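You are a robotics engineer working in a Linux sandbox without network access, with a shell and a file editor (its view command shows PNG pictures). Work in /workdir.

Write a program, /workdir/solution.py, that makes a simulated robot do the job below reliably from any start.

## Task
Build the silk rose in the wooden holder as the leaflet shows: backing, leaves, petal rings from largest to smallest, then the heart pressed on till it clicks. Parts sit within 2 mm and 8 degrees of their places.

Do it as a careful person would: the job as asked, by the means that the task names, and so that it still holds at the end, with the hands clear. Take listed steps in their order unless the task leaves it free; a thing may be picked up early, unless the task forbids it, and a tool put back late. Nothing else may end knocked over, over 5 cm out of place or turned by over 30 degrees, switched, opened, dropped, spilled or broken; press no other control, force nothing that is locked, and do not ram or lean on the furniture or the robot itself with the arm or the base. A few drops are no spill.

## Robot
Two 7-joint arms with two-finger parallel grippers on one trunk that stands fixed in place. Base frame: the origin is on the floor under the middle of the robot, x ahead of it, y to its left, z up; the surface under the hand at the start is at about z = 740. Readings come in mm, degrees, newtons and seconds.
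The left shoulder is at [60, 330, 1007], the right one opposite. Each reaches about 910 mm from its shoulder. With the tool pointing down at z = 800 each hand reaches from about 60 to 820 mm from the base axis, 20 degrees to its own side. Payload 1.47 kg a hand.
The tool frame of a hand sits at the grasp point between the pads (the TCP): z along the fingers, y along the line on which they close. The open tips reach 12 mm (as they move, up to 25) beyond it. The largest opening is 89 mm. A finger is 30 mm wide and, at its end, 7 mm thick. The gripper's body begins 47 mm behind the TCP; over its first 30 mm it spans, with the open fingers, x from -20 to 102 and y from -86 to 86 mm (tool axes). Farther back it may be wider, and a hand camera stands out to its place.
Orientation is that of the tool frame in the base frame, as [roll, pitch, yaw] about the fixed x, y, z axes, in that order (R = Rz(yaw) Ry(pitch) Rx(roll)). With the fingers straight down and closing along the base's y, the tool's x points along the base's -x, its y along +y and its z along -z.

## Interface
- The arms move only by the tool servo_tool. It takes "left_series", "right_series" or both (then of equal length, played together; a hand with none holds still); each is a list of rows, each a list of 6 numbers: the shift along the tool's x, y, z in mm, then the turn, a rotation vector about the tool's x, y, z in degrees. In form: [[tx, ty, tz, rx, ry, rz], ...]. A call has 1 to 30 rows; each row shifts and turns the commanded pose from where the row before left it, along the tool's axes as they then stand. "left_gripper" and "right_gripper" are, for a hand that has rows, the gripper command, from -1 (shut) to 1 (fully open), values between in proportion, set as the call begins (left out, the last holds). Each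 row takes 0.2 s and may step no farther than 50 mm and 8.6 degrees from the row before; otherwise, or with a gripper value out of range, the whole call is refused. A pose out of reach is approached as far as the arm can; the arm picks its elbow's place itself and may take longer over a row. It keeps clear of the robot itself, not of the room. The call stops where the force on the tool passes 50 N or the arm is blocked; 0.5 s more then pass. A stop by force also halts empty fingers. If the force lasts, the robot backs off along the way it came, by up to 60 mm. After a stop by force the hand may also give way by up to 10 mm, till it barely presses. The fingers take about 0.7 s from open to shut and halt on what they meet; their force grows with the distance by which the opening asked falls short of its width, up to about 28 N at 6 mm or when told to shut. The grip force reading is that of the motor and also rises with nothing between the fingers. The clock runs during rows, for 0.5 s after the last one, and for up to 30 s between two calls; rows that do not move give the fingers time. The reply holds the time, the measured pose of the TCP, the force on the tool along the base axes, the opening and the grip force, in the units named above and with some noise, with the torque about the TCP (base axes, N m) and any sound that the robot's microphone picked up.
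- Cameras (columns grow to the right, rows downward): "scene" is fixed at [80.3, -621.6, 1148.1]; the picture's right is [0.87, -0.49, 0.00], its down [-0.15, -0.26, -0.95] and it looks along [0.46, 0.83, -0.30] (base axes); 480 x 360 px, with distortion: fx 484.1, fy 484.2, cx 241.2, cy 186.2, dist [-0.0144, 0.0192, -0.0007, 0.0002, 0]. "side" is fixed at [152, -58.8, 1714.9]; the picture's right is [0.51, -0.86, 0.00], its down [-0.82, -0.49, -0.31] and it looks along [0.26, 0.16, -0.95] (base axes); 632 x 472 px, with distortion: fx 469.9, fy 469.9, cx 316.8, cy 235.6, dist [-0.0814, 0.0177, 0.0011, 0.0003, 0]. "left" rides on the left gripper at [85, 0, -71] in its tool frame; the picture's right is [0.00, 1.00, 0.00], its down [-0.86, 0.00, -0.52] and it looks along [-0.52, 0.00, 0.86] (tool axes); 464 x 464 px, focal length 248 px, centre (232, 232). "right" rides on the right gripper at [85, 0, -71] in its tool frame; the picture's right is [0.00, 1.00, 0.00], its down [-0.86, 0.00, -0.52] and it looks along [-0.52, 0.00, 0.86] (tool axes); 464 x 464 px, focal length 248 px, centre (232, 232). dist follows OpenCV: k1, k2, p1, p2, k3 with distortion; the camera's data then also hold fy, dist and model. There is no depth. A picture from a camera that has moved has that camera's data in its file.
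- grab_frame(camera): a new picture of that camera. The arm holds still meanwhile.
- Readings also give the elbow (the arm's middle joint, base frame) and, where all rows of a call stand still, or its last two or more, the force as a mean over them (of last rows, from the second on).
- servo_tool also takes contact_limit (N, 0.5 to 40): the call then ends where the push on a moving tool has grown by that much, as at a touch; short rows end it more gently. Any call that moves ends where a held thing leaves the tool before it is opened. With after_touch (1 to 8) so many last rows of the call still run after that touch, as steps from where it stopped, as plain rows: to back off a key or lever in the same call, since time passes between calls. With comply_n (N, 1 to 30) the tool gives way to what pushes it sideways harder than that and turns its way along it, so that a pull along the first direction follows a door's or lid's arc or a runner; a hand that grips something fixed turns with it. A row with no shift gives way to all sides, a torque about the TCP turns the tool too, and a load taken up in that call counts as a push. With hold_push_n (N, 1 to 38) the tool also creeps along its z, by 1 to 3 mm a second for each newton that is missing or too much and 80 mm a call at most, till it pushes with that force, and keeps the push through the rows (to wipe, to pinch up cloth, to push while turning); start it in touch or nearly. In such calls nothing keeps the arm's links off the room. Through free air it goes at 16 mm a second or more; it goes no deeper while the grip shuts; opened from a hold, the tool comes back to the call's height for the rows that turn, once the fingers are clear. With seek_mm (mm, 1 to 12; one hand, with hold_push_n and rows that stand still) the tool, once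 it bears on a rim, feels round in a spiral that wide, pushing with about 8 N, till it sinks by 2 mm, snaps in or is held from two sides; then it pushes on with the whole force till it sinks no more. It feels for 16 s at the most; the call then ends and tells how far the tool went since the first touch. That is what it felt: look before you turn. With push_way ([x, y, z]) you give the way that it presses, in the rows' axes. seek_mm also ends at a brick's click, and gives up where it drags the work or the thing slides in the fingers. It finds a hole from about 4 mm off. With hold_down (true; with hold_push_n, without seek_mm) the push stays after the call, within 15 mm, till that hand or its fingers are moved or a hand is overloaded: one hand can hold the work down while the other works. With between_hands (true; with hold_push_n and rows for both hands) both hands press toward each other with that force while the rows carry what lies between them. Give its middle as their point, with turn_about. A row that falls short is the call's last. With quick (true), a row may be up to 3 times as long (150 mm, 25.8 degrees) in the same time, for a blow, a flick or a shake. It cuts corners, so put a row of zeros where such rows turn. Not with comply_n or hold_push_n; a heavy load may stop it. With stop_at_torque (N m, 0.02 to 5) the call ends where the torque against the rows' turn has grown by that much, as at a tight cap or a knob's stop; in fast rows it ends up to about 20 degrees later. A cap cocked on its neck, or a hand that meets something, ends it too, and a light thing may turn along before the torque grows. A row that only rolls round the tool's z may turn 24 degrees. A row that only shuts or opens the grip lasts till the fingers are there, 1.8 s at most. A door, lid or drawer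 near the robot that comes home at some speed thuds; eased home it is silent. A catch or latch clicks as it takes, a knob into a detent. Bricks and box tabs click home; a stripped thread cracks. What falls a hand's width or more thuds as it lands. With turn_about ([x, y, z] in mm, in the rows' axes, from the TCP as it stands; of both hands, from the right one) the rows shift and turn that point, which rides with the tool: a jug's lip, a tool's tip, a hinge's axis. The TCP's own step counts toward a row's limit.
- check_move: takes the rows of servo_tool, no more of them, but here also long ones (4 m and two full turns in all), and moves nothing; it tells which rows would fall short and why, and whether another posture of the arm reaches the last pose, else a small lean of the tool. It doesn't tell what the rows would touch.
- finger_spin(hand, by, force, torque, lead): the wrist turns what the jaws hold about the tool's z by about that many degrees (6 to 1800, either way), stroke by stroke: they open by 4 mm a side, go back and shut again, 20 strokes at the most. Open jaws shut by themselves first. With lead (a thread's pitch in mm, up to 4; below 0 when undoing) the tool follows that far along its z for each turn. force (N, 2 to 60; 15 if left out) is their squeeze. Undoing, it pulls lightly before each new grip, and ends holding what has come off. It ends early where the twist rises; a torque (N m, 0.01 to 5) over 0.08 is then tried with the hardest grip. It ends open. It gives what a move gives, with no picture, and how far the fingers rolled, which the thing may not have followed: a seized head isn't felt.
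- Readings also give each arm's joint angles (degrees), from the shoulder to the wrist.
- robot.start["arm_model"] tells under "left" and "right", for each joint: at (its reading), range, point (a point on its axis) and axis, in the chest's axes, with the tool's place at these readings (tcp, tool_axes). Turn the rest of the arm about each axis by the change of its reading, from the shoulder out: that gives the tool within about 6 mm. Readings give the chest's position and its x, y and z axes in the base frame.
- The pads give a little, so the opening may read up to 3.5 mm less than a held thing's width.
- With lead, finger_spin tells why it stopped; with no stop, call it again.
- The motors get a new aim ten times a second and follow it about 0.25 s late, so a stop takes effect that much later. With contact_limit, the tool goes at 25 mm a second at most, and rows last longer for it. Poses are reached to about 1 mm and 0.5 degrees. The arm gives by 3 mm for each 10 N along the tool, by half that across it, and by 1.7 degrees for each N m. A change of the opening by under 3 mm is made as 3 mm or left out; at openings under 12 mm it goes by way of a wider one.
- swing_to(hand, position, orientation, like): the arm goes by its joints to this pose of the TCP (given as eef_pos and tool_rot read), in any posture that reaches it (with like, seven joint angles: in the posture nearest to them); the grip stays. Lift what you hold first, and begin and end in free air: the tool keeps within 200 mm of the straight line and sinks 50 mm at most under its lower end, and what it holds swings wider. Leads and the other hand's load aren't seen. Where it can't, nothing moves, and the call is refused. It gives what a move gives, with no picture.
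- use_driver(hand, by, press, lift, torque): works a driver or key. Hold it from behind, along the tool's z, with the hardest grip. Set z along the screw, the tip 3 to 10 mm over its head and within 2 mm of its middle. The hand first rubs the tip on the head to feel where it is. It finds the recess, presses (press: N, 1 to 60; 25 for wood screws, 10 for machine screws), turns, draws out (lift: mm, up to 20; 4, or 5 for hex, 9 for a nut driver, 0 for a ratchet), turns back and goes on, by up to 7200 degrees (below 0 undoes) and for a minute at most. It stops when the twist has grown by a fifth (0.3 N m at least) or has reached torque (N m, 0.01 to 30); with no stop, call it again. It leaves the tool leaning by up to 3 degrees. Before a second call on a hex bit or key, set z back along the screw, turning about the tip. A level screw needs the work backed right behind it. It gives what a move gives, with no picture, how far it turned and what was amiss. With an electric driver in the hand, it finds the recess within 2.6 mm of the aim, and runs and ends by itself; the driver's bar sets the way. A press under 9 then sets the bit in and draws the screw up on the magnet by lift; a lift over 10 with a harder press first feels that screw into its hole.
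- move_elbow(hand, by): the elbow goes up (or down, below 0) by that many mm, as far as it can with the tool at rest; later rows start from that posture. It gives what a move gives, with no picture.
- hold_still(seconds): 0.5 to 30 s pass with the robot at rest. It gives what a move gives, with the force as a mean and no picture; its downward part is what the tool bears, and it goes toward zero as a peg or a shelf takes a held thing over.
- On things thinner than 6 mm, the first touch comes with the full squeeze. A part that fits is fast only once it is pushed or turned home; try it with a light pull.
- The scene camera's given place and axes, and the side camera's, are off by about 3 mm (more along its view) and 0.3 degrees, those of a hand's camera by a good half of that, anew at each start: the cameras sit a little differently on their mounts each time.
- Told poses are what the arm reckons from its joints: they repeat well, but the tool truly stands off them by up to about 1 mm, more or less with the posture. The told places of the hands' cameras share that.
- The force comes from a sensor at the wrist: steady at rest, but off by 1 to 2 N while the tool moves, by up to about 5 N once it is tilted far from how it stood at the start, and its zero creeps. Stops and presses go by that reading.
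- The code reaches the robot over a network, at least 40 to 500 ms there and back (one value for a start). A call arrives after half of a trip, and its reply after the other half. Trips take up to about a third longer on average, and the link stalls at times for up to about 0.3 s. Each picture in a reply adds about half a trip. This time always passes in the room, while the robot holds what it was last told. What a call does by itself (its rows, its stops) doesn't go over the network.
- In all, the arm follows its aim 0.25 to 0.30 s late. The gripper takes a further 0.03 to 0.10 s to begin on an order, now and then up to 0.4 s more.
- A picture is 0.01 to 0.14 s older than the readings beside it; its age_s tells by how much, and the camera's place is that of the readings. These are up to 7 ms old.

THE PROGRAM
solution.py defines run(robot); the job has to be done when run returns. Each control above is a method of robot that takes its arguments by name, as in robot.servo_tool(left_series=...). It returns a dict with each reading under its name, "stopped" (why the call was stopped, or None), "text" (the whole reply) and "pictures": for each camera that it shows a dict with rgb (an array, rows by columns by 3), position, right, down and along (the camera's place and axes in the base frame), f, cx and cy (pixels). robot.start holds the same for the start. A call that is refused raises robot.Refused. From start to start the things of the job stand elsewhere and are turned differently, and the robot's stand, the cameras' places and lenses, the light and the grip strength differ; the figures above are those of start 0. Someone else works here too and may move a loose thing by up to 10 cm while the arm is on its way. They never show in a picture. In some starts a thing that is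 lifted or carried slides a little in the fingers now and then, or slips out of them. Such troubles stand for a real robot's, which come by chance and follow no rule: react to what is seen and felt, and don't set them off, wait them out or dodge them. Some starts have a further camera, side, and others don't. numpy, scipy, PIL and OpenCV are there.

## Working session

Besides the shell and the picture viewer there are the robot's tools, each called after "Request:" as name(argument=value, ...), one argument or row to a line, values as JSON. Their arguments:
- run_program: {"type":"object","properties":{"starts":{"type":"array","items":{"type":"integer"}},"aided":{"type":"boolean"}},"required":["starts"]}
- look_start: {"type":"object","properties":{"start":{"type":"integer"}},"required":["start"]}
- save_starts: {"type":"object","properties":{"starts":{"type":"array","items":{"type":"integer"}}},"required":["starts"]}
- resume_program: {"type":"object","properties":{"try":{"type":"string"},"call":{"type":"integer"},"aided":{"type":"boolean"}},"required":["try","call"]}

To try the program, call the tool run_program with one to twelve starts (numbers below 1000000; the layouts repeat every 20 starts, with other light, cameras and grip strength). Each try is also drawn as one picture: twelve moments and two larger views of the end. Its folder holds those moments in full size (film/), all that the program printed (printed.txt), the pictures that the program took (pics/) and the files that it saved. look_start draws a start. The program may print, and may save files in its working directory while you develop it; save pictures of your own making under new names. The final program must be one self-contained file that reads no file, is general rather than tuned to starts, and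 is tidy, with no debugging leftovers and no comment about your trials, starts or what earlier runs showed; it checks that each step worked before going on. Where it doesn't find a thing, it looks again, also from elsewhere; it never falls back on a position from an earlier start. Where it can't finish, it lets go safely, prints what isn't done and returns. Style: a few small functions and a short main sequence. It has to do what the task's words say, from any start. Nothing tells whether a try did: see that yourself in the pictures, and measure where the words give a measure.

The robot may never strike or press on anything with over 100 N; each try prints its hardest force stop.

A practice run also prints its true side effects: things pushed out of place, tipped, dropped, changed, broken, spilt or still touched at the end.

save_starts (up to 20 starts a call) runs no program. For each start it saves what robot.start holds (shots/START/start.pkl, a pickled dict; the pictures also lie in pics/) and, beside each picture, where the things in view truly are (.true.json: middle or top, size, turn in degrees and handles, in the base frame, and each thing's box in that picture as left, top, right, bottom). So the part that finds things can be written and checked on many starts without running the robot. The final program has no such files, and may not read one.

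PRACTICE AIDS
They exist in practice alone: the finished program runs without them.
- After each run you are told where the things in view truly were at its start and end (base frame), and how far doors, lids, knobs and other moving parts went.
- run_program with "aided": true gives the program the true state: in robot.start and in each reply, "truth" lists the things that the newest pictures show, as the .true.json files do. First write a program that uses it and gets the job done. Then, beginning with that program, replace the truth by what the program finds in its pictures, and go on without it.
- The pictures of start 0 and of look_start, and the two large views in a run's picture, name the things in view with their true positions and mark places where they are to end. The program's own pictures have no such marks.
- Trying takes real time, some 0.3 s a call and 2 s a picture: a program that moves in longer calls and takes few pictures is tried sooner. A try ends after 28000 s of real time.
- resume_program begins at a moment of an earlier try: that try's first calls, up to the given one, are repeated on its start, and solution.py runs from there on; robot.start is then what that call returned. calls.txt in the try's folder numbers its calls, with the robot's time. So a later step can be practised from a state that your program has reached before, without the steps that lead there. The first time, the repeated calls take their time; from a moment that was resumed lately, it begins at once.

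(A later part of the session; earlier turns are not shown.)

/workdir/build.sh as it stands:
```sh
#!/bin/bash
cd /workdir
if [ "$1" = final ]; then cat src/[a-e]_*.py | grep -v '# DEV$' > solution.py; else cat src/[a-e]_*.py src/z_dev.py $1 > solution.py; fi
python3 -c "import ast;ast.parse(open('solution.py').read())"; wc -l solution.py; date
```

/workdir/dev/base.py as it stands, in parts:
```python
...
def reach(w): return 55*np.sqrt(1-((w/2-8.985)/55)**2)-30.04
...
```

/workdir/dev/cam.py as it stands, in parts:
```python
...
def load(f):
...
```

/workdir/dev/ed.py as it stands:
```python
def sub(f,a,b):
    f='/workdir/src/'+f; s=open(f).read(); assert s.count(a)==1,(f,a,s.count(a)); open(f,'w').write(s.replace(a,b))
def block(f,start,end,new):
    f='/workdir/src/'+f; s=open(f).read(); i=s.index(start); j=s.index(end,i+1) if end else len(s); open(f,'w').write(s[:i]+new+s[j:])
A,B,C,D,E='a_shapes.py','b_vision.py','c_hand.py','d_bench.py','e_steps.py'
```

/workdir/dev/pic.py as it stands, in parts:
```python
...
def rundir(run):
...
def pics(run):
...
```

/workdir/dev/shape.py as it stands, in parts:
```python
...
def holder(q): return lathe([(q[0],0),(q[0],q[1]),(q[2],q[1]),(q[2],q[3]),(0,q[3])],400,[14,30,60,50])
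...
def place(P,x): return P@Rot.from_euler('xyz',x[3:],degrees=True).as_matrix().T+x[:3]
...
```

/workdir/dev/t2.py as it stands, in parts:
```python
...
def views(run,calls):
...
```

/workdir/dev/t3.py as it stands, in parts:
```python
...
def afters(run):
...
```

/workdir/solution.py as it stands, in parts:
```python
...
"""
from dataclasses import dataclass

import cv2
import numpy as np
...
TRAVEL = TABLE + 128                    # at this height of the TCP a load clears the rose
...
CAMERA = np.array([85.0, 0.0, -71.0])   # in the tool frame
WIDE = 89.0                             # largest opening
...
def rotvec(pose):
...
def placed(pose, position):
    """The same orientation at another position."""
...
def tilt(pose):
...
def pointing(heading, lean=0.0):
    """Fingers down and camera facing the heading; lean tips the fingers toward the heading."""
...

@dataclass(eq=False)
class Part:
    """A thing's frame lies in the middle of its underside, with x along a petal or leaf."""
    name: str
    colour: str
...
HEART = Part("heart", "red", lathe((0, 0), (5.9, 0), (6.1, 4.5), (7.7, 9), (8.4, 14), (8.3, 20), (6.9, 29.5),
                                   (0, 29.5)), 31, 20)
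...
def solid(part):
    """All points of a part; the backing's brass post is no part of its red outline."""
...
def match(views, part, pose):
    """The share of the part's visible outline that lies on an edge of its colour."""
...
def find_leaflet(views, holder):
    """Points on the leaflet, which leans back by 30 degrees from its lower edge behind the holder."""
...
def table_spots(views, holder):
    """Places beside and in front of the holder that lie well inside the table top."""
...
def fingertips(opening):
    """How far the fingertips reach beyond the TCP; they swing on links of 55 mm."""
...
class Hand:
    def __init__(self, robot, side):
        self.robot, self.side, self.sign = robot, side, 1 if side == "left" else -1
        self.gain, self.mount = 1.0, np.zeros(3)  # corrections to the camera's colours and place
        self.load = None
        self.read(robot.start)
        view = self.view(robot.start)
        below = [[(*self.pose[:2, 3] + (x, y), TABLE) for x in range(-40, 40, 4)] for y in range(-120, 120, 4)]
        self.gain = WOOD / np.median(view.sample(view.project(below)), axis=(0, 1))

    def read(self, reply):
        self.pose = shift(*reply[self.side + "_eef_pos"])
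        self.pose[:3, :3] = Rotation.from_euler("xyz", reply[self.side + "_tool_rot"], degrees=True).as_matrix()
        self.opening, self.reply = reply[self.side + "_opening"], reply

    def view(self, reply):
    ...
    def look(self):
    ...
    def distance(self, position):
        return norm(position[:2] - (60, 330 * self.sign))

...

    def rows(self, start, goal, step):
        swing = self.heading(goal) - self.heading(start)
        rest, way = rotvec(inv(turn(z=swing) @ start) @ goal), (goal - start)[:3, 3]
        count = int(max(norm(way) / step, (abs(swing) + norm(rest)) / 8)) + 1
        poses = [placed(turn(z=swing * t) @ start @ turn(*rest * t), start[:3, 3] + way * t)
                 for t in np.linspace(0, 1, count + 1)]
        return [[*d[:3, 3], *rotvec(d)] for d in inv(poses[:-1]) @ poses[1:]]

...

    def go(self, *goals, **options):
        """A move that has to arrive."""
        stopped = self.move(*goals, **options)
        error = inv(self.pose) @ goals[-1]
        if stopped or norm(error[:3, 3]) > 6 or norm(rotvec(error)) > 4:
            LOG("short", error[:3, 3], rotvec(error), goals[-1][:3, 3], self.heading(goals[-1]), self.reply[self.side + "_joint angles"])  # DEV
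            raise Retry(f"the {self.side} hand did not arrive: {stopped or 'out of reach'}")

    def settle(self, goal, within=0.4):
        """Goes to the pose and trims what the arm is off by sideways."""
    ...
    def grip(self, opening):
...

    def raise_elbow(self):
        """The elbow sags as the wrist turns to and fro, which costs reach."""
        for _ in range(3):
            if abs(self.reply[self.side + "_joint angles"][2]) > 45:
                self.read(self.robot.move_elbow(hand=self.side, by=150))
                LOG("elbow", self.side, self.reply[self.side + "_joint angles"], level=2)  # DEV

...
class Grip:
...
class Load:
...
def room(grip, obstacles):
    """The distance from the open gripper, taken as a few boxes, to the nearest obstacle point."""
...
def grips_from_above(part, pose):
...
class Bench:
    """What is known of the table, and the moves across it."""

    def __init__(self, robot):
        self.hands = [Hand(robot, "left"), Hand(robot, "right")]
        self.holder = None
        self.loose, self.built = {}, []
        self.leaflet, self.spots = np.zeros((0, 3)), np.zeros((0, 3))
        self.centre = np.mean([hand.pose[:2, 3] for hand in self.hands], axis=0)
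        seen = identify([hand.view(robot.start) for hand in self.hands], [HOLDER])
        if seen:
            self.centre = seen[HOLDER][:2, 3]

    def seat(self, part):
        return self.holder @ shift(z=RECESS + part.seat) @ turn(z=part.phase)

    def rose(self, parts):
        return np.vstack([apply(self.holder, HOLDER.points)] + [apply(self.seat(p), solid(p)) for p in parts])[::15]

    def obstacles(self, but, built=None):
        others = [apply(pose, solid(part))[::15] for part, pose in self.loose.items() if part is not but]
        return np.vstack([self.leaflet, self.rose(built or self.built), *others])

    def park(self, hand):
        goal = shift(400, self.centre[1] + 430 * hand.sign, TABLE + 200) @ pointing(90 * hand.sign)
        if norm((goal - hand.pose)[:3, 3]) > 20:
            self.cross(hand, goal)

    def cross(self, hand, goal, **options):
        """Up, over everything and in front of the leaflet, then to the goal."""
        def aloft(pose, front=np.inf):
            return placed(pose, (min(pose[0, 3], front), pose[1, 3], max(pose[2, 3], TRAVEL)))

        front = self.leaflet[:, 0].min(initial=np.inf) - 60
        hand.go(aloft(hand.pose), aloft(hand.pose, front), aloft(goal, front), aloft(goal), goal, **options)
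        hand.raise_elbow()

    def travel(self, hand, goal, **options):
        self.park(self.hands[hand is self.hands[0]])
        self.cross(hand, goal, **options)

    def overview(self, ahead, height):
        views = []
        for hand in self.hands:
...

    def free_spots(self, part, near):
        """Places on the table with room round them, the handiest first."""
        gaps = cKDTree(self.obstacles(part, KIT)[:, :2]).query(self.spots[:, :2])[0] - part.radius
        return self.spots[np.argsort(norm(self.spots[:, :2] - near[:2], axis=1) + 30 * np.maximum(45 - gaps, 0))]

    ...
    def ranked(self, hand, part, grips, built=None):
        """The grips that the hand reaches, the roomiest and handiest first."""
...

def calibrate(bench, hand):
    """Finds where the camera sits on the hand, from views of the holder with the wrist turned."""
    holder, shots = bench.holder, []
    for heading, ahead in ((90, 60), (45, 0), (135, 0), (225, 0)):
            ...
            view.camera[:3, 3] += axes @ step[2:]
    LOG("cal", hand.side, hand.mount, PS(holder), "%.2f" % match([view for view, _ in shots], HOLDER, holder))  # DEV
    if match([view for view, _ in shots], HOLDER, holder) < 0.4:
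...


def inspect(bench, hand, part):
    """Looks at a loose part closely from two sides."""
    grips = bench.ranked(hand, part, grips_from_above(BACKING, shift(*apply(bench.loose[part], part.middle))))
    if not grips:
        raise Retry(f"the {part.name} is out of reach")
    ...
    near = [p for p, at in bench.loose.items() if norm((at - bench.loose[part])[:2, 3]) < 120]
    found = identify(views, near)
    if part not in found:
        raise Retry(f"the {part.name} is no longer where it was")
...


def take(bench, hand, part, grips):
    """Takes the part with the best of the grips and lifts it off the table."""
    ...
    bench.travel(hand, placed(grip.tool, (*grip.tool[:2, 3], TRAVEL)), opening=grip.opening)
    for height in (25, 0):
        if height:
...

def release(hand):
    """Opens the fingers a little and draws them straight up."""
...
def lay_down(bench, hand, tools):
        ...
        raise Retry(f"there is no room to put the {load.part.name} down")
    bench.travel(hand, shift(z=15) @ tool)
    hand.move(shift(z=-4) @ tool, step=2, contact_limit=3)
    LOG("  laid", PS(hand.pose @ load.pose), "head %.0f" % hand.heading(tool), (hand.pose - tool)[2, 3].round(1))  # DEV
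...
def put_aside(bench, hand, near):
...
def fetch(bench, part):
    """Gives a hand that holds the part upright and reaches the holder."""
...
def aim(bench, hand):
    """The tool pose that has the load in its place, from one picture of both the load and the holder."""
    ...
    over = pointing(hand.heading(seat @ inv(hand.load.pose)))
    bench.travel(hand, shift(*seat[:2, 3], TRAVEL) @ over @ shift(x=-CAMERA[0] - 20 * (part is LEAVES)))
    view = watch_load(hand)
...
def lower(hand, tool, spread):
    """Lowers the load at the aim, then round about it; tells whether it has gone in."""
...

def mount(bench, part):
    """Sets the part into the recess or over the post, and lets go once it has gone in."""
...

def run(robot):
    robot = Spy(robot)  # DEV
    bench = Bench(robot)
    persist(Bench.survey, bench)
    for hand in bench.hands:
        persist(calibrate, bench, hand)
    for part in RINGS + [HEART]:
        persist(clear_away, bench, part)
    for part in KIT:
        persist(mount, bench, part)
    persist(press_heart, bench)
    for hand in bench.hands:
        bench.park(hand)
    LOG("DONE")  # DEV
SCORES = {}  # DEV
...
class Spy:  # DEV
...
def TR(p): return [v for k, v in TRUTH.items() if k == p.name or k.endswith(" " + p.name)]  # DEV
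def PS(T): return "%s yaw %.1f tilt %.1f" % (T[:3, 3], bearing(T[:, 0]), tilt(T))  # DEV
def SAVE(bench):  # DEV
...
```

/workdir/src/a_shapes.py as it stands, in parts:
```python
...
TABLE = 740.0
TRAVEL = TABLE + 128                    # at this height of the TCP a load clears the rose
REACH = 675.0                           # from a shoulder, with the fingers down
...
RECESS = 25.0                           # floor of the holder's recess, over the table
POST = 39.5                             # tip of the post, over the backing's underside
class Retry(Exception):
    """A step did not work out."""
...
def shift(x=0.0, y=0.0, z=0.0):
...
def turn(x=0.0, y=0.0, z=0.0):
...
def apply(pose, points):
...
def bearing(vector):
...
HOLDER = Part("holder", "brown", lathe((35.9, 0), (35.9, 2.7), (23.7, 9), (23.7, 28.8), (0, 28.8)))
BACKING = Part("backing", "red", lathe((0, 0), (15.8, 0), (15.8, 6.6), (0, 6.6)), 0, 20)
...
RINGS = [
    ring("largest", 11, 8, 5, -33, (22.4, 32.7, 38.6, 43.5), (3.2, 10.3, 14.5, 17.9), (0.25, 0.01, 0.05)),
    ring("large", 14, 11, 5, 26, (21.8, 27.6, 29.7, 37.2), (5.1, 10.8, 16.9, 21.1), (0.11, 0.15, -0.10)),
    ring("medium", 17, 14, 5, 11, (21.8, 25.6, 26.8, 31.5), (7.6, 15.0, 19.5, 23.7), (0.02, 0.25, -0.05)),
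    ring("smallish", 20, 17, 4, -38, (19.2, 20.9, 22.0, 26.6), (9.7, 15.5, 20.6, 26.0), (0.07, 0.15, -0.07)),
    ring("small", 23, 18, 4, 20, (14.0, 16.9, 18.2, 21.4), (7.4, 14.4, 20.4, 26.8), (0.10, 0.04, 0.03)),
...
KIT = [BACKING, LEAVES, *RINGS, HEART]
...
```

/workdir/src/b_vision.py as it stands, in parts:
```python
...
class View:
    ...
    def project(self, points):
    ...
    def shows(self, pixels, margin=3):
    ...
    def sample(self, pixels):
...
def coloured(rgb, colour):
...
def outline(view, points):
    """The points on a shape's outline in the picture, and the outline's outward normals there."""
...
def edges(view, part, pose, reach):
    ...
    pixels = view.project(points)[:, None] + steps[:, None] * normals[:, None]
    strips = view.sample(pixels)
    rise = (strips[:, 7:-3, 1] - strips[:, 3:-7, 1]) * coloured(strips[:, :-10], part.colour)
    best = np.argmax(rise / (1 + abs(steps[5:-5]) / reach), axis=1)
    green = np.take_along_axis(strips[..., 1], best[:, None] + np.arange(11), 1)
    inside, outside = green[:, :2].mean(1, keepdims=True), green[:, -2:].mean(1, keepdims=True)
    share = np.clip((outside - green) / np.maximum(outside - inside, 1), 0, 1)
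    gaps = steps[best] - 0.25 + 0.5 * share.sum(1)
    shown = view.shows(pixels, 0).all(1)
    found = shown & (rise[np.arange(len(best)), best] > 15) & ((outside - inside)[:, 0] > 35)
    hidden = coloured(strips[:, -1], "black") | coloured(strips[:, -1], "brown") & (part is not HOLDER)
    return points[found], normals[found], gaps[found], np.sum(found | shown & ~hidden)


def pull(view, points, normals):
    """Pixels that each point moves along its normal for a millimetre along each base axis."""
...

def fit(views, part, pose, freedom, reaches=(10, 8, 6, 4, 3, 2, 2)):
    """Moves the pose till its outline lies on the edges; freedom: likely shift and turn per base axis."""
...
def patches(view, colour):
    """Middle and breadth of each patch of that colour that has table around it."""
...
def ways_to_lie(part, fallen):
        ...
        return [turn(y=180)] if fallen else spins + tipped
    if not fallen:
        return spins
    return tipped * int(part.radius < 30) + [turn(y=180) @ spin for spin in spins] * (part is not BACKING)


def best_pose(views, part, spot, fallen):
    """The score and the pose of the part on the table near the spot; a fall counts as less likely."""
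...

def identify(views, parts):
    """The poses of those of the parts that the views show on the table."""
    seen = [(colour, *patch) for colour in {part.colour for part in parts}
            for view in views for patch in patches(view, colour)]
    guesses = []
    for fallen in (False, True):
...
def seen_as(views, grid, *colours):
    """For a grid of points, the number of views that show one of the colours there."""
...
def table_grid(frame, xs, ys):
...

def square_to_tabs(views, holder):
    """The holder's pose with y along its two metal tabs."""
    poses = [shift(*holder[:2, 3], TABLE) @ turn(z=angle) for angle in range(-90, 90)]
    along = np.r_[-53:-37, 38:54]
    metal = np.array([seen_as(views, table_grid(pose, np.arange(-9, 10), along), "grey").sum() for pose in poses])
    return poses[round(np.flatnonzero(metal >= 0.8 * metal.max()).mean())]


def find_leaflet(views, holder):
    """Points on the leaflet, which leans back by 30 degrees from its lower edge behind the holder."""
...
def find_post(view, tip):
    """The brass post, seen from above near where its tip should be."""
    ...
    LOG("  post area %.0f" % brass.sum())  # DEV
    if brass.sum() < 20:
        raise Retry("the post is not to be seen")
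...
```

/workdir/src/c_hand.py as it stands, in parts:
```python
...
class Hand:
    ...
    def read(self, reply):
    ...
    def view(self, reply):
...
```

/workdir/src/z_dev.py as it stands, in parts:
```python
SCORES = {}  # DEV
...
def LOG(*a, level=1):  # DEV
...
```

```bash
cd /workdir/dev && export OMP_NUM_THREADS=1; cp -r ../src /tmp/src_012; python3 - <<'X'
from ed import *
sub(A,"TRAVEL = TABLE + 128 ","TRAVEL = TABLE + 135 ")
block(B,"    strips = view.sample(pixels)\n    rise","def pull",'''    strips = view.sample(pixels)
    light = strips[..., 0 if part.colour == "green" else 1]
    rise = (light[:, 7:-3] - light[:, 3:-7]) * coloured(strips[:, :-10], part.colour)
    best = np.argmax(rise / (1 + abs(steps[5:-5]) / reach), axis=1)
    ramp = np.take_along_axis(light, best[:, None] + np.arange(11), 1)
    inside, outside = ramp[:, :2].mean(1, keepdims=True), ramp[:, -2:].mean(1, keepdims=True)
    gaps = steps[best] - 0.25 + 0.5 * np.clip((outside - ramp) / np.maximum(outside - inside, 1), 0, 1).sum(1)
    shown = view.shows(pixels, 0).all(1)
    found = shown & (rise[np.arange(len(best)), best] > 12) & (outside > 1.3 * inside + 20)[:, 0]
    hidden = coloured(strips[:, -1], "black") | coloured(strips[:, -1], "brown") & (part is not HOLDER)
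    return points[found], normals[found], gaps[found], np.sum(found | shown & ~hidden)


''')
sub(B,"def fit(views",'''def filled(view, part, pose):
    """The share of the part's shape that has its colour in the picture, where no finger hides it."""
    rgb = view.sample(view.project(apply(pose, part.points[::15]))[None])
    return coloured(rgb, part.colour).sum() / (np.sum(~coloured(rgb, "black")) + 1)


def fit(views''')
block(B,"def square_to_tabs","def find_leaflet",'''def square_to_tabs(views, holder):
    """The holder's pose with y along its two metal tabs."""
    poses = [shift(*holder[:2, 3], TABLE) @ turn(z=angle) for angle in np.arange(-90, 90, 0.5)]
    tabs = [table_grid(pose @ shift(z=1.5), np.arange(-10, 11), np.r_[-53:-37, 38:54]) for pose in poses]
    return poses[np.argmax([np.sum(seen_as(views, grid, "grey") - seen_as(views, grid, "wood")) for grid in tabs])]


''')
X
cat > t5.py <<'E'
from t3 import *
t1.LEVEL=0
for run in ('9.0','9.1','9.3','12.2','12.5','12.6','12.7','12.8','12.9','12.10','12.11'):
    d=rundir(run); L=open(d+'/printed.txt').read(); P=pics(run)
    a=int(re.search(r'\[(\d+)\] holder',L)[1]); b=int(re.search(r'\[(\d+)\] cal left',L)[1]); c=int(re.search(r'\[(\d+)\] cal right',L)[1])
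    out=[]
    for lo,hi in ((a,b),(b,c)):
        H=pickle.load(open(d+f'/state_{hi}.pkl','rb'))['holder']
        out.append(round(bearing(square_to_tabs(views(run,[k for k in P if lo<k<=hi]),H)[:,0]),1).item())
    # inspections
    res={}
    for m in re.finditer(r'\[(\d+)\] ([a-z ]+) \[.*moved.*\n(?:.*\n)??\[(\d+)\]   there\? 25.* (\S+)\n(?:\[(\d+)\]   there\? 0)?',L):
        p=[q for q in KIT if q.name==m[2]][0]; n=int(m[1]); V=views(run,[k for k in P if k<=n][-2:])
        xy=np.array([float(x) for x in re.search(r'\(\[(.*?)\]',m[0])[1].split(',')])
        s,pose=best_pose(V,p,xy,False)
        f=[filled(v,p,pose) for v in views(run,[int(x) for x in (m[3],m[5]) if x])]
        out.append('%s %.2f '%(p.name[:8].split()[0],s)+'/'.join('%.2f'%x for x in f))
    print(run,*out,sep=', ')
E
python3 t5.py
```

```text
9.0, 0.0, -0.5, medium 0.91 0.00, backing 0.88 0.85/0.69, leaf 0.95 0.91/0.93, largest 0.83 0.96/0.97, large 0.93 0.99/0.97, medium 0.91 0.93/0.90, smallish 0.88 0.86/0.84, small 0.93 0.75/0.77, smallest 0.79 0.76/0.77, heart 0.90 0.93/0.96, heart 0.87 0.68/0.36, heart 0.87 0.75/0.71
9.1, 0.0, -1.0, heart 0.91 0.81/0.87, backing 0.88 0.81/0.70, leaf 0.96 0.92/0.93, largest 0.84 0.98/0.98, large 0.91 0.97/0.97, medium 0.92 0.95/0.90, smallish 0.91 0.88/0.89, small 0.92 0.83/0.82, smallest 0.83 0.75/0.83, heart 0.90 0.87/0.84, heart 0.89 0.90/0.91, heart 0.87 0.68/0.69
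9.3, 1.5, 1.5, medium 0.92 0.95/0.89, smallish 0.85 0.91/0.91, small 0.91 0.82/0.83, backing 0.88 0.87/0.74, leaf 0.88 0.94/0.95, largest 0.85 0.98/0.99, large 0.90 0.98/0.97, medium 0.92 0.95/0.91, smallish 0.88 0.89/0.87, small 0.89 0.78/0.79, smallest 0.81 0.69/0.75, heart 0.90 0.95/0.95, heart 0.89 0.74/0.42, heart 0.83 0.67/0.65
12.2, 0.5, 0.0, backing 0.89 0.87/0.74, leaf 0.89 0.95/0.94, largest 0.86 0.98/0.99, large 0.89 0.07, large 0.87 0.98/0.97, medium 0.93 0.93/0.89, smallish 0.87 0.89/0.93, small 0.92 0.75/0.75, smallest 0.82 0.79/0.79, heart 0.88 0.91/0.89, heart 0.87 0.67/0.26, heart 0.83 0.80/0.79
12.5, 1.5, 0.5, large 0.90 0.97/0.97, small 0.92 0.84/0.86, backing 0.88 0.00, backing 0.88 0.79/0.65, leaf 0.91 0.94/0.95, largest 0.83 0.98/0.98, large 0.91 0.98/0.97, medium 0.90 0.97/0.93, smallish 0.88 0.86/0.87, small 0.92 0.85/0.80, smallest 0.72 0.67/0.84, heart 0.91 0.74/0.59, heart 0.85 0.77/0.71
12.6, -1.0, -1.5, large 0.82 0.98/0.92, backing 0.88 0.82/0.67, leaf 0.90 0.95/0.94, largest 0.87 0.99/0.99, large 0.91 0.99/0.98, medium 0.91 0.95/0.92, smallish 0.87 0.88/0.89, small 0.91 0.77/0.80, smallest 0.77 0.78/0.78, heart 0.92 0.85/0.86, heart 0.90 0.87/0.86, heart 0.84 0.60/0.59
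12.7, 0.5, 0.0, heart 0.86 0.00, backing 0.88 0.82/0.73, leaf 0.93 0.94/0.95, largest 0.83 0.97/0.98, large 0.91 0.97/0.96, medium 0.91 0.94/0.95, smallish 0.87 0.85/0.87, small 0.89 0.86/0.80, smallest 0.81 0.77/0.82, heart 0.88 0.92/0.89, heart 0.89 0.90/0.89, heart 0.84 0.63/0.61
12.8, 0.5, 0.0, small 0.85 0.77/0.78, backing 0.89 0.84/0.75, leaf 0.92 0.94/0.95, largest 0.85 0.98/0.99, large 0.91 0.16, large 0.91 0.98/0.97, medium 0.91 0.94/0.94, medium 0.90 0.95/0.91, smallish 0.84 0.90/0.92, small 0.88 0.82/0.80, smallest 0.80 0.77/0.86, heart 0.90 0.90/0.94, heart 0.89 0.90/0.95, heart 0.72 0.83/0.89, heart 0.74 0.70/0.53, heart 0.74 0.65/0.45
12.9, 1.0, 0.0, heart 0.84 0.89/0.90, backing 0.87 0.89/0.71, leaf 0.91 0.95/0.95, largest 0.81 0.16, largest 0.83 0.98/0.97, large 0.88 0.98/0.96, medium 0.90 0.95/0.90, smallish 0.89 0.91/0.93, small 0.91 0.88/0.91, smallest 0.82 0.78/0.86, heart 0.88 0.81/0.77, heart 0.78 0.62/0.62
12.10, 0.5, 0.0, large 0.91 0.98/0.97, small 0.90 0.80/0.76, heart 0.86 0.92/0.84, backing 0.88 0.81/0.75
12.11, 0.5, -0.5, smallest 0.77 0.61/0.77, heart 0.83 0.87/0.87, heart 0.72 0.88/0.89, heart 0.79 0.85/0.93
```

```bash
cd /workdir/dev && export OMP_NUM_THREADS=1; python3 - <<'X'
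from ed import *
block(B,"def filled","def fit(views",'''def vacated(view, part, pose):
    """Whether the table shows where the part should be."""
    rgb = view.sample(view.project(apply(pose, part.points[::15]))[None])
    return coloured(rgb, part.colour).mean() < 0.1 + 2 * coloured(rgb, "wood").mean()


''')
sub(B,'''def identify(views, parts):
    """The poses of those of the parts that the views show on the table."""
    seen = [(colour, *patch) for colour in {part.colour for part in parts}
            for view in views for patch in patches(view, colour)]
''','''def identify(views, parts, hints=()):
    """The poses of those of the parts that the views show on the table; a hint is one more patch to try."""
    seen = [*hints] + [(colour, *patch) for colour in {part.colour for part in parts}
                       for view in views for patch in patches(view, colour)]
''')
block(B,"    if not fallen:\n        return spins","def best_pose",'''    if not fallen:
        return spins
    return spins + (tipped if part.radius < 30 else []) + [turn(y=180) @ spin for spin in spins if part is not BACKING]


''')
sub(B,"if brass.sum() < 20:","if brass.sum() < 12:")
open('../src/'+B,'a').write('''

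def find_rim(view, part, seat):
    """How far the topmost part is turned from its seat, going by its rim as seen from above."""
    def shade(points, outward):
        rgb = view.sample(view.project(points + outward * (points - seat[:3, 3]) * (1, 1, 0) / part.radius) + nudges)
        return rgb[..., 0] if part in RINGS[1:] else 2.0 * coloured(rgb, part.colour)

    rim = apply(inv(seat), outline(view, apply(seat, part.points))[0])
    nudges = np.stack(np.meshgrid(range(-3, 4), range(-3, 4)), -1).reshape(-1, 1, 2)
    contrasts = {}
    for angle in range(-180 // part.fold, 180 // part.fold) if part.fold > 1 else [0]:
        inside, outside = (shade(apply(seat @ turn(z=angle), rim), outward) for outward in (-1, 1))
        contrasts[angle] = np.maximum((inside - outside) / (inside + outside + 10), -0.1).mean(1).max()
    LOG("  rim %.3f" % max(contrasts.values()), max(contrasts, key=contrasts.get)); SCORES["rim"] = max(contrasts.values())  # DEV
    if max(contrasts.values()) < 0.06:
        raise Retry(f"the {part.name} is not seen in its place")
    return max(contrasts, key=contrasts.get)
''')
X
cat > t4.py <<'E'
from t3 import *
t1.LEVEL=0
for run in sys.argv[1:]:
    V,Y,H=afters(run); out=[]
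    for k,p in enumerate(KIT[:8]):
        r=[]
        for v in (V[k],V[max(k-1,0)]):
            seat=H@shift(z=RECESS+p.seat)@turn(z=p.phase); seat[:2,3]=find_post(v,apply(H,(0,0,RECESS+POST)))[:2]
            try: a=find_rim(v,p,seat)
            except Retry: a=99
            r.append((SCORES['rim'],a))
        per=360/p.fold; e=(Y[k]+90-bearing(H[:,0])+per/2)%per-per/2
        out.append('%.2f/%.2f %+d'%(r[0][0],r[1][0],(r[0][1]-e)*(k>0)))
    print(run,' | '.join(out))
E
python3 t4.py 12.2 12.5 12.6 12.7 12.8 12.9
python3 - <<'E'
from t3 import *
t1.LEVEL=0
for run in ('9.0','9.3','12.2','12.8'):
    d=rundir(run); L=open(d+'/printed.txt').read(); P=pics(run); out=[]
    for m in re.finditer(r'\[(\d+)\] ([a-z ]+) \[.*moved.*\n(?:.*\n)??\[(\d+)\]   there\? 25.* (\S+)\n(?:\[(\d+)\]   there\? 0)?',L):
        p=[q for q in KIT if q.name==m[2]][0]; n=int(m[1]); V=views(run,[k for k in P if k<=n][-2:])
        xy=np.array([float(x) for x in re.search(r'\(\[(.*?)\]',m[0])[1].split(',')])
        s,pose=best_pose(V,p,xy,False); f=[]
        for v in views(run,[int(x) for x in (m[3],m[5]) if x]):
            rgb=v.sample(v.project(apply(pose,p.points[::15]))[None]); f.append('%.2f:%.2f'%(coloured(rgb,p.colour).mean(),coloured(rgb,'wood').mean()))
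        out.append(p.name[:8].split()[0]+' '+'/'.join(f))
    print(run,*out,sep=', ')
E
```

```text
12.2 0.09/0.09 +0 | 0.06/0.00 +0 | 0.10/0.00 +0 | 0.15/0.07 +0 | 0.27/0.10 +0 | 0.30/-0.01 +0 | 0.25/0.00 -3 | 0.30/-0.02 +0
12.5 0.08/0.08 +0 | 0.06/0.00 +0 | 0.12/0.00 +0 | 0.13/0.10 +3 | 0.31/0.06 +0 | 0.28/-0.01 +0 | 0.29/0.01 -3 | 0.24/-0.03 +0
12.6 0.08/0.08 +0 | 0.06/0.00 +0 | 0.11/0.00 +1 | 0.14/0.09 +0 | 0.28/0.09 +0 | 0.30/-0.01 +0 | 0.31/0.02 -1 | 0.29/-0.02 +0
12.7 0.09/0.09 +0 | 0.06/0.00 +99 | 0.12/0.00 +2 | 0.13/0.07 +0 | 0.27/0.09 +0 | 0.25/-0.01 +1 | 0.32/0.01 +0 | 0.29/-0.01 +0
12.8 0.09/0.09 +0 | 0.07/0.00 +0 | 0.11/0.00 +1 | 0.13/0.07 +2 | 0.24/0.08 +1 | 0.30/-0.01 +0 | 0.29/0.00 -1 | 0.29/-0.01 +1
12.9 0.09/0.09 +0 | 0.06/0.00 +0 | 0.11/0.00 +2 | 0.17/0.07 +2 | 0.29/0.09 +0 | 0.30/0.04 +1 | 0.36/0.00 -1 | 0.33/-0.01 +1
9.0, medium 0.00:0.99, backing 0.85:0.00/0.65:0.00, leaf 0.91:0.04/0.94:0.02, largest 0.96:0.01/0.97:0.00, large 0.99:0.00/0.97:0.00, medium 0.93:0.00/0.91:0.00, smallish 0.86:0.00/0.84:0.00, small 0.75:0.03/0.77:0.01, smallest 0.76:0.01/0.77:0.01, heart 0.93:0.00/0.96:0.00, heart 0.69:0.00/0.36:0.01, heart 0.75:0.01/0.72:0.04
9.3, medium 0.95:0.00/0.89:0.00, smallish 0.91:0.00/0.91:0.00, small 0.82:0.00/0.83:0.00, backing 0.87:0.00/0.64:0.00, leaf 0.94:0.02/0.95:0.02, largest 0.98:0.00/0.99:0.00, large 0.98:0.00/0.97:0.00, medium 0.95:0.00/0.92:0.00, smallish 0.89:0.00/0.87:0.00, small 0.78:0.01/0.79:0.01, smallest 0.69:0.02/0.74:0.02, heart 0.95:0.01/0.95:0.00, heart 0.74:0.00/0.42:0.03, heart 0.67:0.01/0.63:0.02
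12.2, backing 0.87:0.00/0.68:0.00, leaf 0.96:0.02/0.94:0.03, largest 0.98:0.00/0.99:0.00, large 0.07:0.78, large 0.98:0.00/0.97:0.01, medium 0.93:0.01/0.89:0.00, smallish 0.89:0.01/0.93:0.01, small 0.75:0.01/0.75:0.00, smallest 0.79:0.01/0.77:0.01, heart 0.91:0.01/0.89:0.00, heart 0.64:0.00/0.25:0.00, heart 0.79:0.01/0.78:0.01
12.8, small 0.77:0.01/0.78:0.01, backing 0.85:0.00/0.63:0.00, leaf 0.94:0.02/0.95:0.01, largest 0.98:0.01/0.99:0.00, large 0.16:0.82, large 0.98:0.00/0.97:0.00, medium 0.94:0.01/0.94:0.00, medium 0.95:0.00/0.91:0.00, smallish 0.90:0.01/0.92:0.01, small 0.82:0.01/0.80:0.00, smallest 0.77:0.02/0.86:0.02, heart 0.90:0.01/0.95:0.00, heart 0.90:0.01/0.95:0.00, heart 0.82:0.01/0.88:0.01, heart 0.70:0.03/0.53:0.04, heart 0.65:0.04/0.45:0.05
```

```bash
cd /workdir/dev && export OMP_NUM_THREADS=1; python3 - <<'X'
from ed import *
sub(B,"np.maximum((inside - outside) / (inside + outside + 10), -0.1)","np.clip((inside - outside) / (inside + outside + 10), -0.3, 0.3)")
sub(B,"else 2.0 * coloured","else 4.0 * coloured")
sub(B,"values()) < 0.06:","values()) < 0.045:")
X
python3 t4.py 12.2 12.5 12.6 12.7 12.8 12.9
python3 - <<'X'
from ed import *
# hand
sub(C,"        self.load = None\n","        self.load, self.heard_click = None, False\n")
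sub(C,'''        self.opening, self.reply = reply[self.side + "_opening"], reply
''','''        self.opening, self.joints = reply[self.side + "_opening"], reply[self.side + "_joint angles"]
        self.heard_click |= any(sound in str(reply.get("heard")) for sound in ("snap", "click"))
        self.reply = reply  # DEV
        return reply.get("stopped")
''')
block(C,"    def rows(self","    def go(self",'''    def between(self, start, goal, step):
        swing = self.heading(goal) - self.heading(start)
        rest, way = rotvec(inv(turn(z=swing) @ start) @ goal), (goal - start)[:3, 3]
        count = int(max(norm(way) / step, (abs(swing) + norm(rest)) / 8)) + 1
        return [placed(turn(z=swing * t) @ start @ turn(*rest * t), start[:3, 3] + way * t)
                for t in np.arange(1, count + 1) / count]

    def servo(self, rows, opening=None, **options):
        """Plays the rows; gives why they were stopped, or None."""
        if opening is not None:
            options[self.side + "_gripper"] = min(2 * float(opening) / WIDE - 1, 1)
        for first in range(0, len(rows), 30):
            series = np.array(rows[first:first + 30], float).tolist()
            stopped = self.read(self.robot.servo_tool(**{self.side + "_series": series}, **options))
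            if stopped:
                return stopped
        return None

    def move(self, *goals, step=35, **options):
        """Goes straight from pose to pose; gives why it was stopped, or None."""
        poses = [self.pose]
        for goal in goals:
            poses += self.between(poses[-1], goal, step)
        return self.servo([[*d[:3, 3], *rotvec(d)] for d in inv(poses[:-1]) @ poses[1:]], **options)

''')
sub(C,'self.reply[self.side + "_joint angles"])  # DEV','self.joints)  # DEV')
block(D,"\n    def raise_elbow","\n\n@dataclass\nclass Grip","")
open('../src/'+C,'a').write('''
    def unwind(self):
        """A wrist that starts at the far end of its range turns its camera outward the long way round."""
        if self.joints[6] > 90:
            self.servo([[0, 0, 0, 0, 0, 18 * self.sign]] * 15)

    def raise_elbow(self):
        """The elbow sags as the wrist turns to and fro, which costs reach."""
        for _ in range(3):
            if abs(self.joints[2]) > 45:
                self.read(self.robot.move_elbow(hand=self.side, by=150))
                LOG("elbow", self.side, self.joints, level=2)  # DEV

    def reaches(self, tool):
        wrist, heading = apply(tool, (0, 0, -247)), self.sign * self.heading(tool)
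        outward = self.sign * bearing(wrist[:2] - self.shoulder)
        nearest = 190 if tilt(tool) > 160 else 300
        return 30 + max(outward, 0) <= heading <= 250 and nearest < self.distance(wrist) < 690 and wrist[0] > 190

    def holds(self):
        return self.load is not None and abs(self.opening - self.load.width) < min(8, self.load.width / 2)
''')
sub(C,"norm(position[:2] - (60, 330 * self.sign))","norm(position[:2] - self.shoulder)")
sub(C,"        self.gain, self.mount = 1.0","        self.shoulder = np.array([60, 330 * self.sign])\n        self.gain, self.mount = 1.0")
block(D,"    def __init__(self, robot):\n        self.hands","    def free_spots",'''    def __init__(self, robot):
        self.robot, self.hands = robot, [Hand(robot, "left"), Hand(robot, "right")]
        self.holder = shift(*np.mean([hand.pose[:2, 3] for hand in self.hands], axis=0), TABLE)  # till it is seen
        self.loose, self.built = {}, []
        self.leaflet, self.spots = np.zeros((0, 3)), np.zeros((0, 3))

    @property
    def centre(self):
        return self.holder[:2, 3]

    def seat(self, part):
        return self.holder @ shift(z=RECESS + part.seat) @ turn(z=part.phase)

    def rose(self, parts):
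        return np.vstack([apply(self.holder, HOLDER.points)] + [apply(self.seat(p), solid(p)) for p in parts])[::15]

    def obstacles(self, but, built=None):
        others = [apply(pose, solid(part))[::15] for part, pose in self.loose.items() if part is not but]
        return np.vstack([self.leaflet, self.rose(built or self.built), *others])

    def route(self, hand, goal, level=TRAVEL):
        """Up to that level, across in front of the leaflet, and to the goal."""
        def aloft(pose, front=np.inf):
            return placed(pose, (min(pose[0, 3], front), pose[1, 3], max(pose[2, 3], level)))

        front = self.leaflet[:, 0].min(initial=np.inf) - 60
        return aloft(hand.pose), aloft(hand.pose, front), aloft(goal, front), aloft(goal), goal

    def park(self, hand):
        goal = shift(400, self.centre[1] + 430 * hand.sign, TABLE + 200) @ pointing(90 * hand.sign)
        if norm((goal - hand.pose)[:3, 3]) > 20:
            hand.go(*self.route(hand, goal))
            hand.raise_elbow()

    def travel(self, hand, goal, level=TRAVEL, **options):
        self.park(self.hands[hand is self.hands[0]])
        hand.go(*self.route(hand, goal, level), **options)
        hand.raise_elbow()

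    def carry(self, hand, goal):
        """Takes the load to the goal no higher than it has to, so that it can't fall far."""
        def clear(level):
            route = self.route(hand, goal, level)
            poses = [pose for leg in zip(route[:3], route[1:]) for pose in hand.between(*leg, 10)]
            swept = np.vstack([apply(pose @ hand.load.pose, solid(hand.load.part)[::40]) for pose in poses])
            return (swept[:, 2].min() > TABLE + 12 and cKDTree(obstacles).query(swept, distance_upper_bound=20)[0].min() > 15
                    and all(room(Grip(pose, hand.opening), obstacles) > 15 for pose in poses))

        obstacles = self.obstacles(hand.load.part)
        LOG("  level", next(filter(clear, np.arange(TABLE + 40, TRAVEL, 15)), TRAVEL) - TABLE, level=2)  # DEV
        self.travel(hand, goal, next(filter(clear, np.arange(TABLE + 40, TRAVEL, 15)), TRAVEL), step=25)

    def overviews(self):
        """Gives a growing list of views of the whole table."""
        views = []
        for ahead, height in ((-20, 340), (110, 400), (-120, 400)):
            for hand in self.hands:
                for aside in (80, 350):
                    eye = shift(self.centre[0] + ahead, self.centre[1] + aside * hand.sign, TABLE + height)
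                    self.travel(hand, eye @ pointing(90 * hand.sign, -20) @ shift(*-CAMERA), opening=WIDE)
                    views.append(hand.look())
            yield views

    def survey(self):
        """Finds the loose parts, the leaflet and the table's edge; looks from more places if a part is missing."""
        wanted = [part for part in KIT if part not in self.built]
        for views in self.overviews():
            self.loose = identify(views, wanted)
            self.leaflet, self.spots = find_leaflet(views, self.holder), table_spots(views, self.holder)
            LOG("survey", [(p.name[:8], at[:2, 3], round(tilt(at)), round(SCORES[p], 2).item()) for p, at in self.loose.items()], level=2)  # DEV
            LOG("survey", "missing", [p.name for p in wanted if p not in self.loose], "low %.2f" % min([SCORES[p] for p in self.loose], default=0), "leaflet", self.leaflet[[0, 39]].ravel() if len(self.leaflet) else None, len(self.spots))  # DEV
            if len(self.loose) == len(wanted):
                return

''')
sub(E,"def calibrate(bench, hand):",'''def find_holder(bench):
    for hand in bench.hands:
        hand.unwind()
    for views in chain([[hand.first_view for hand in bench.hands]], bench.overviews()):
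        for view in views:
            for pose in identify([view], [HOLDER]).values():
                bench.holder = shift(*pose[:2, 3], TABLE)
                LOG("holder", PS(bench.holder), SCORES[HOLDER], [h.joints for h in bench.hands])  # DEV
                return
    raise Retry("the holder was not found")


def calibrate(bench, hand):''')
sub(A,"from dataclasses import dataclass\n","from dataclasses import dataclass\nfrom itertools import chain\n")
sub(C,"np.median(view.sample(view.project(below)), axis=(0, 1))\n","np.median(view.sample(view.project(below)), axis=(0, 1))\n        self.first_view = self.view(robot.start)\n")
block(E,'    LOG("cal", hand.side',"def inspect",'''    views = [view for view, _ in shots]
    if match(views, HOLDER, holder) < 0.4:
        hand.mount = np.zeros(3)
        raise Retry("the holder was not seen well enough")
    bench.holder = square_to_tabs(views, holder)
    LOG("cal", hand.side, hand.mount, PS(bench.holder), "%.2f" % match(views, HOLDER, holder))  # DEV


''')
sub(E,"    found = identify(views, near)\n","    found = identify(views, near, [(part.colour, middle, 2 * part.radius)])\n")
sub(E,"    grips = bench.ranked(hand, part, grips_from_above(BACKING, shift(*apply(bench.loose[part], part.middle))))\n","    middle = apply(bench.loose[part], part.middle)\n    grips = bench.ranked(hand, part, grips_from_above(BACKING, shift(*middle)))\n")
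block(E,"    for height in (25, 0):","def release",'''    hand.settle(shift(z=25) @ grip.tool, within=0.8)
    confirm(hand, part, pose)
    if hand.move(grip.tool, step=5, contact_limit=4) and (hand.pose - grip.tool)[2, 3] > 3:
        raise Retry(f"the fingers met something on the way to the {part.name}")
    confirm(hand, part, pose)
    hand.load = Load(part, inv(hand.pose) @ pose, grip.width)
    hand.grip(0)
    LOG("  grip", hand.side, "head %.0f room %.0f width %.1f" % (hand.heading(grip.tool), grip.room, grip.width), hand.opening)  # DEV
    if not hand.holds():
        release(hand)
        raise Retry(f"the fingers missed the {part.name}")
    hand.load.width = hand.opening
    del bench.loose[part]
    hand.go(shift(z=20) @ hand.pose, step=10)


''')
sub(E,"def take(bench",'''def confirm(hand, part, pose):
    if vacated(hand.look(), part, pose):
        raise Retry(f"the {part.name} has moved")


def take(bench''')
sub(E,"    bench.travel(hand, shift(z=15) @ tool)\n","    bench.carry(hand, shift(z=20) @ tool)\n")
sub(E,"    bench.travel(hand, shift(*seat[:2, 3], TRAVEL) @ over","    bench.carry(hand, shift(*seat[:2, 3], TRAVEL) @ over")
block(E,"def mount(","def run(",'''def check_seat(bench, hand, part):
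    """Sees from above that the part is on the post; gives how far it is turned from its place."""
    bench.travel(hand, shift(*bench.centre, TRAVEL) @ pointing(hand.heading(hand.pose)) @ shift(x=-CAMERA[0]))
    view, seat = hand.look(), bench.seat(part)
    LOG("    after", TR(part))  # DEV
    seat[:2, 3] = find_post(view, apply(bench.holder, (0, 0, RECESS + POST)))[:2]
    return find_rim(view, part, seat)


def turn_back(bench, hand, tool, angle):
    """Pinches a part that has spun on the post since it was let go at that pose, and turns it back."""
    spun = bench.holder @ turn(z=angle) @ inv(bench.holder) @ tool
    bench.travel(hand, shift(z=15) @ spun)
    hand.settle(shift(z=15) @ spun)
    hand.move(spun, step=2, contact_limit=2)
    hand.grip(0)
    LOG("  turn back", angle, hand.opening, (hand.pose - spun)[:3, 3])  # DEV
    hand.move(hand.pose @ inv(spun) @ tool)
    release(hand)


def set_on(bench, hand):
    """Brings the load into the recess or over the post and lets go; gives the tool's pose there."""
    for spread in (1.2, 1.8, 2.6):
        tool = aim(bench, hand)
        hand.go(placed(tool, (*tool[:2, 3], TRAVEL)))
        if lower(hand, tool, spread):
            hand.look(); LOG("   ", TR(hand.load.part))  # DEV
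            tool = shift(z=0.5) @ hand.pose
            hand.move(tool)
            release(hand)
            return tool
    raise Retry(f"the {hand.load.part.name} does not go into its place")


def mount(bench, part):
    if part in bench.loose:
        hand = fetch(bench, part)
        tool = set_on(bench, hand)
    else:  # it may have slipped into its place
        hand, tool = min(bench.hands, key=lambda hand: hand.distance(bench.centre)), None
    if part is HEART:
        press_heart(bench, hand)
    else:
        angle = check_seat(bench, hand, part)
        if abs(angle) > 4 and tool is not None:
            turn_back(bench, hand, tool, angle)
            check_seat(bench, hand, part)
    bench.built.append(part)


def press_heart(bench, hand):
    """Presses ever harder till the heart clicks, and undoes the arm's sideways give as it goes."""
    top = bench.seat(HEART) @ shift(z=33 + fingertips(0)) @ pointing(110 * hand.sign)
    bench.travel(hand, shift(z=20) @ top, opening=0)
    hand.settle(shift(z=20) @ top)
    hand.move(shift(z=-25) @ hand.pose, step=1, contact_limit=2)
    touch = hand.pose
    force = 0  # DEV
    if abs(touch[2, 3] - top[2, 3]) > 4:
        raise Retry("the heart does not stand on the post")
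    for force in range(5, 39, 3):
        rows = [[*(inv(hand.pose) @ touch)[:2, 3], 0, 0, 0, 0], *np.zeros((4, 6))]
        hand.servo(rows, hold_push_n=force, hold_down=True)
        if any(each.heard_click for each in bench.hands):
            LOG("pressed", force, (touch - top)[:3, 3], (hand.pose - top)[:3, 3])  # DEV
            return
    raise Retry("the heart has not clicked")


def free_hands(bench):
    """Puts down what is held and takes both hands up and aside."""
    for hand in bench.hands:
        if hand.load and hand.opening > 2:
            put_aside(bench, hand, hand.pose[:3, 3])
        hand.load = None
    for hand in bench.hands:
        bench.park(hand)


def persist(step, bench, *args):
    """Does the step; after any trouble it looks the table over and begins the step anew."""
    for attempt in range(8):
        try:
            if attempt:
                free_hands(bench)
                bench.survey()
            if not attempt: SAVE(bench)  # DEV
            step(bench, *args)
            return True
        except (Retry, bench.robot.Refused) as trouble:
            print(f"{step.__name__}: {trouble}")
            LOG("RETRY", step.__name__, trouble)  # DEV
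    return False


''')
block(E,"def run(",None,'''def run(robot):
    robot = Spy(robot)  # DEV
    bench = Bench(robot)
    built = (persist(find_holder, bench)
             and all(persist(calibrate, bench, hand) for hand in bench.hands)
             and persist(Bench.survey, bench)
             and all(persist(clear_away, bench, part) for part in RINGS + [HEART])
             and all(persist(mount, bench, part) for part in KIT))
    if not built:
        print("Not done:", ", ".join(part.name for part in KIT if part not in bench.built))
    if not persist(free_hands, bench):
        print("Not done: taking the hands clear")
    LOG("DONE", built)  # DEV
''')
X
cd .. && ./build.sh && python3 -m pyflakes solution.py 2>&1 | head
```

```text
12.2 0.16/0.16 +0 | 0.11/0.00 +0 | 0.17/0.00 +0 | 0.11/0.01 +1 | 0.21/0.03 +1 | 0.27/-0.02 +0 | 0.24/-0.01 -2 | 0.27/-0.02 +0
12.5 0.14/0.14 +0 | 0.11/0.00 +0 | 0.21/0.00 +0 | 0.10/0.01 +3 | 0.25/0.01 +1 | 0.24/-0.02 +0 | 0.27/0.00 -1 | 0.23/-0.03 +0
12.6 0.14/0.14 +0 | 0.11/0.00 +0 | 0.19/0.00 +1 | 0.11/0.01 +1 | 0.24/0.02 +1 | 0.26/-0.02 +0 | 0.27/0.00 +0 | 0.27/-0.02 +1
12.7 0.15/0.15 +0 | 0.10/0.00 +0 | 0.21/0.00 +2 | 0.10/0.00 +2 | 0.22/0.03 +0 | 0.23/-0.02 +1 | 0.28/0.01 +1 | 0.27/-0.01 +2
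12.8 0.15/0.15 +0 | 0.11/0.00 +0 | 0.19/0.00 +1 | 0.10/0.00 +2 | 0.22/0.02 +1 | 0.27/-0.02 +0 | 0.26/-0.00 +1 | 0.27/-0.01 +2
12.9 0.15/0.15 +0 | 0.10/0.00 +0 | 0.18/0.00 +2 | 0.11/0.01 +3 | 0.23/0.02 +0 | 0.25/-0.01 +1 | 0.29/-0.00 +0 | 0.29/-0.01 +3
1026 solution.py
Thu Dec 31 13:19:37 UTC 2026
python3.13: No module named pyflakes
```

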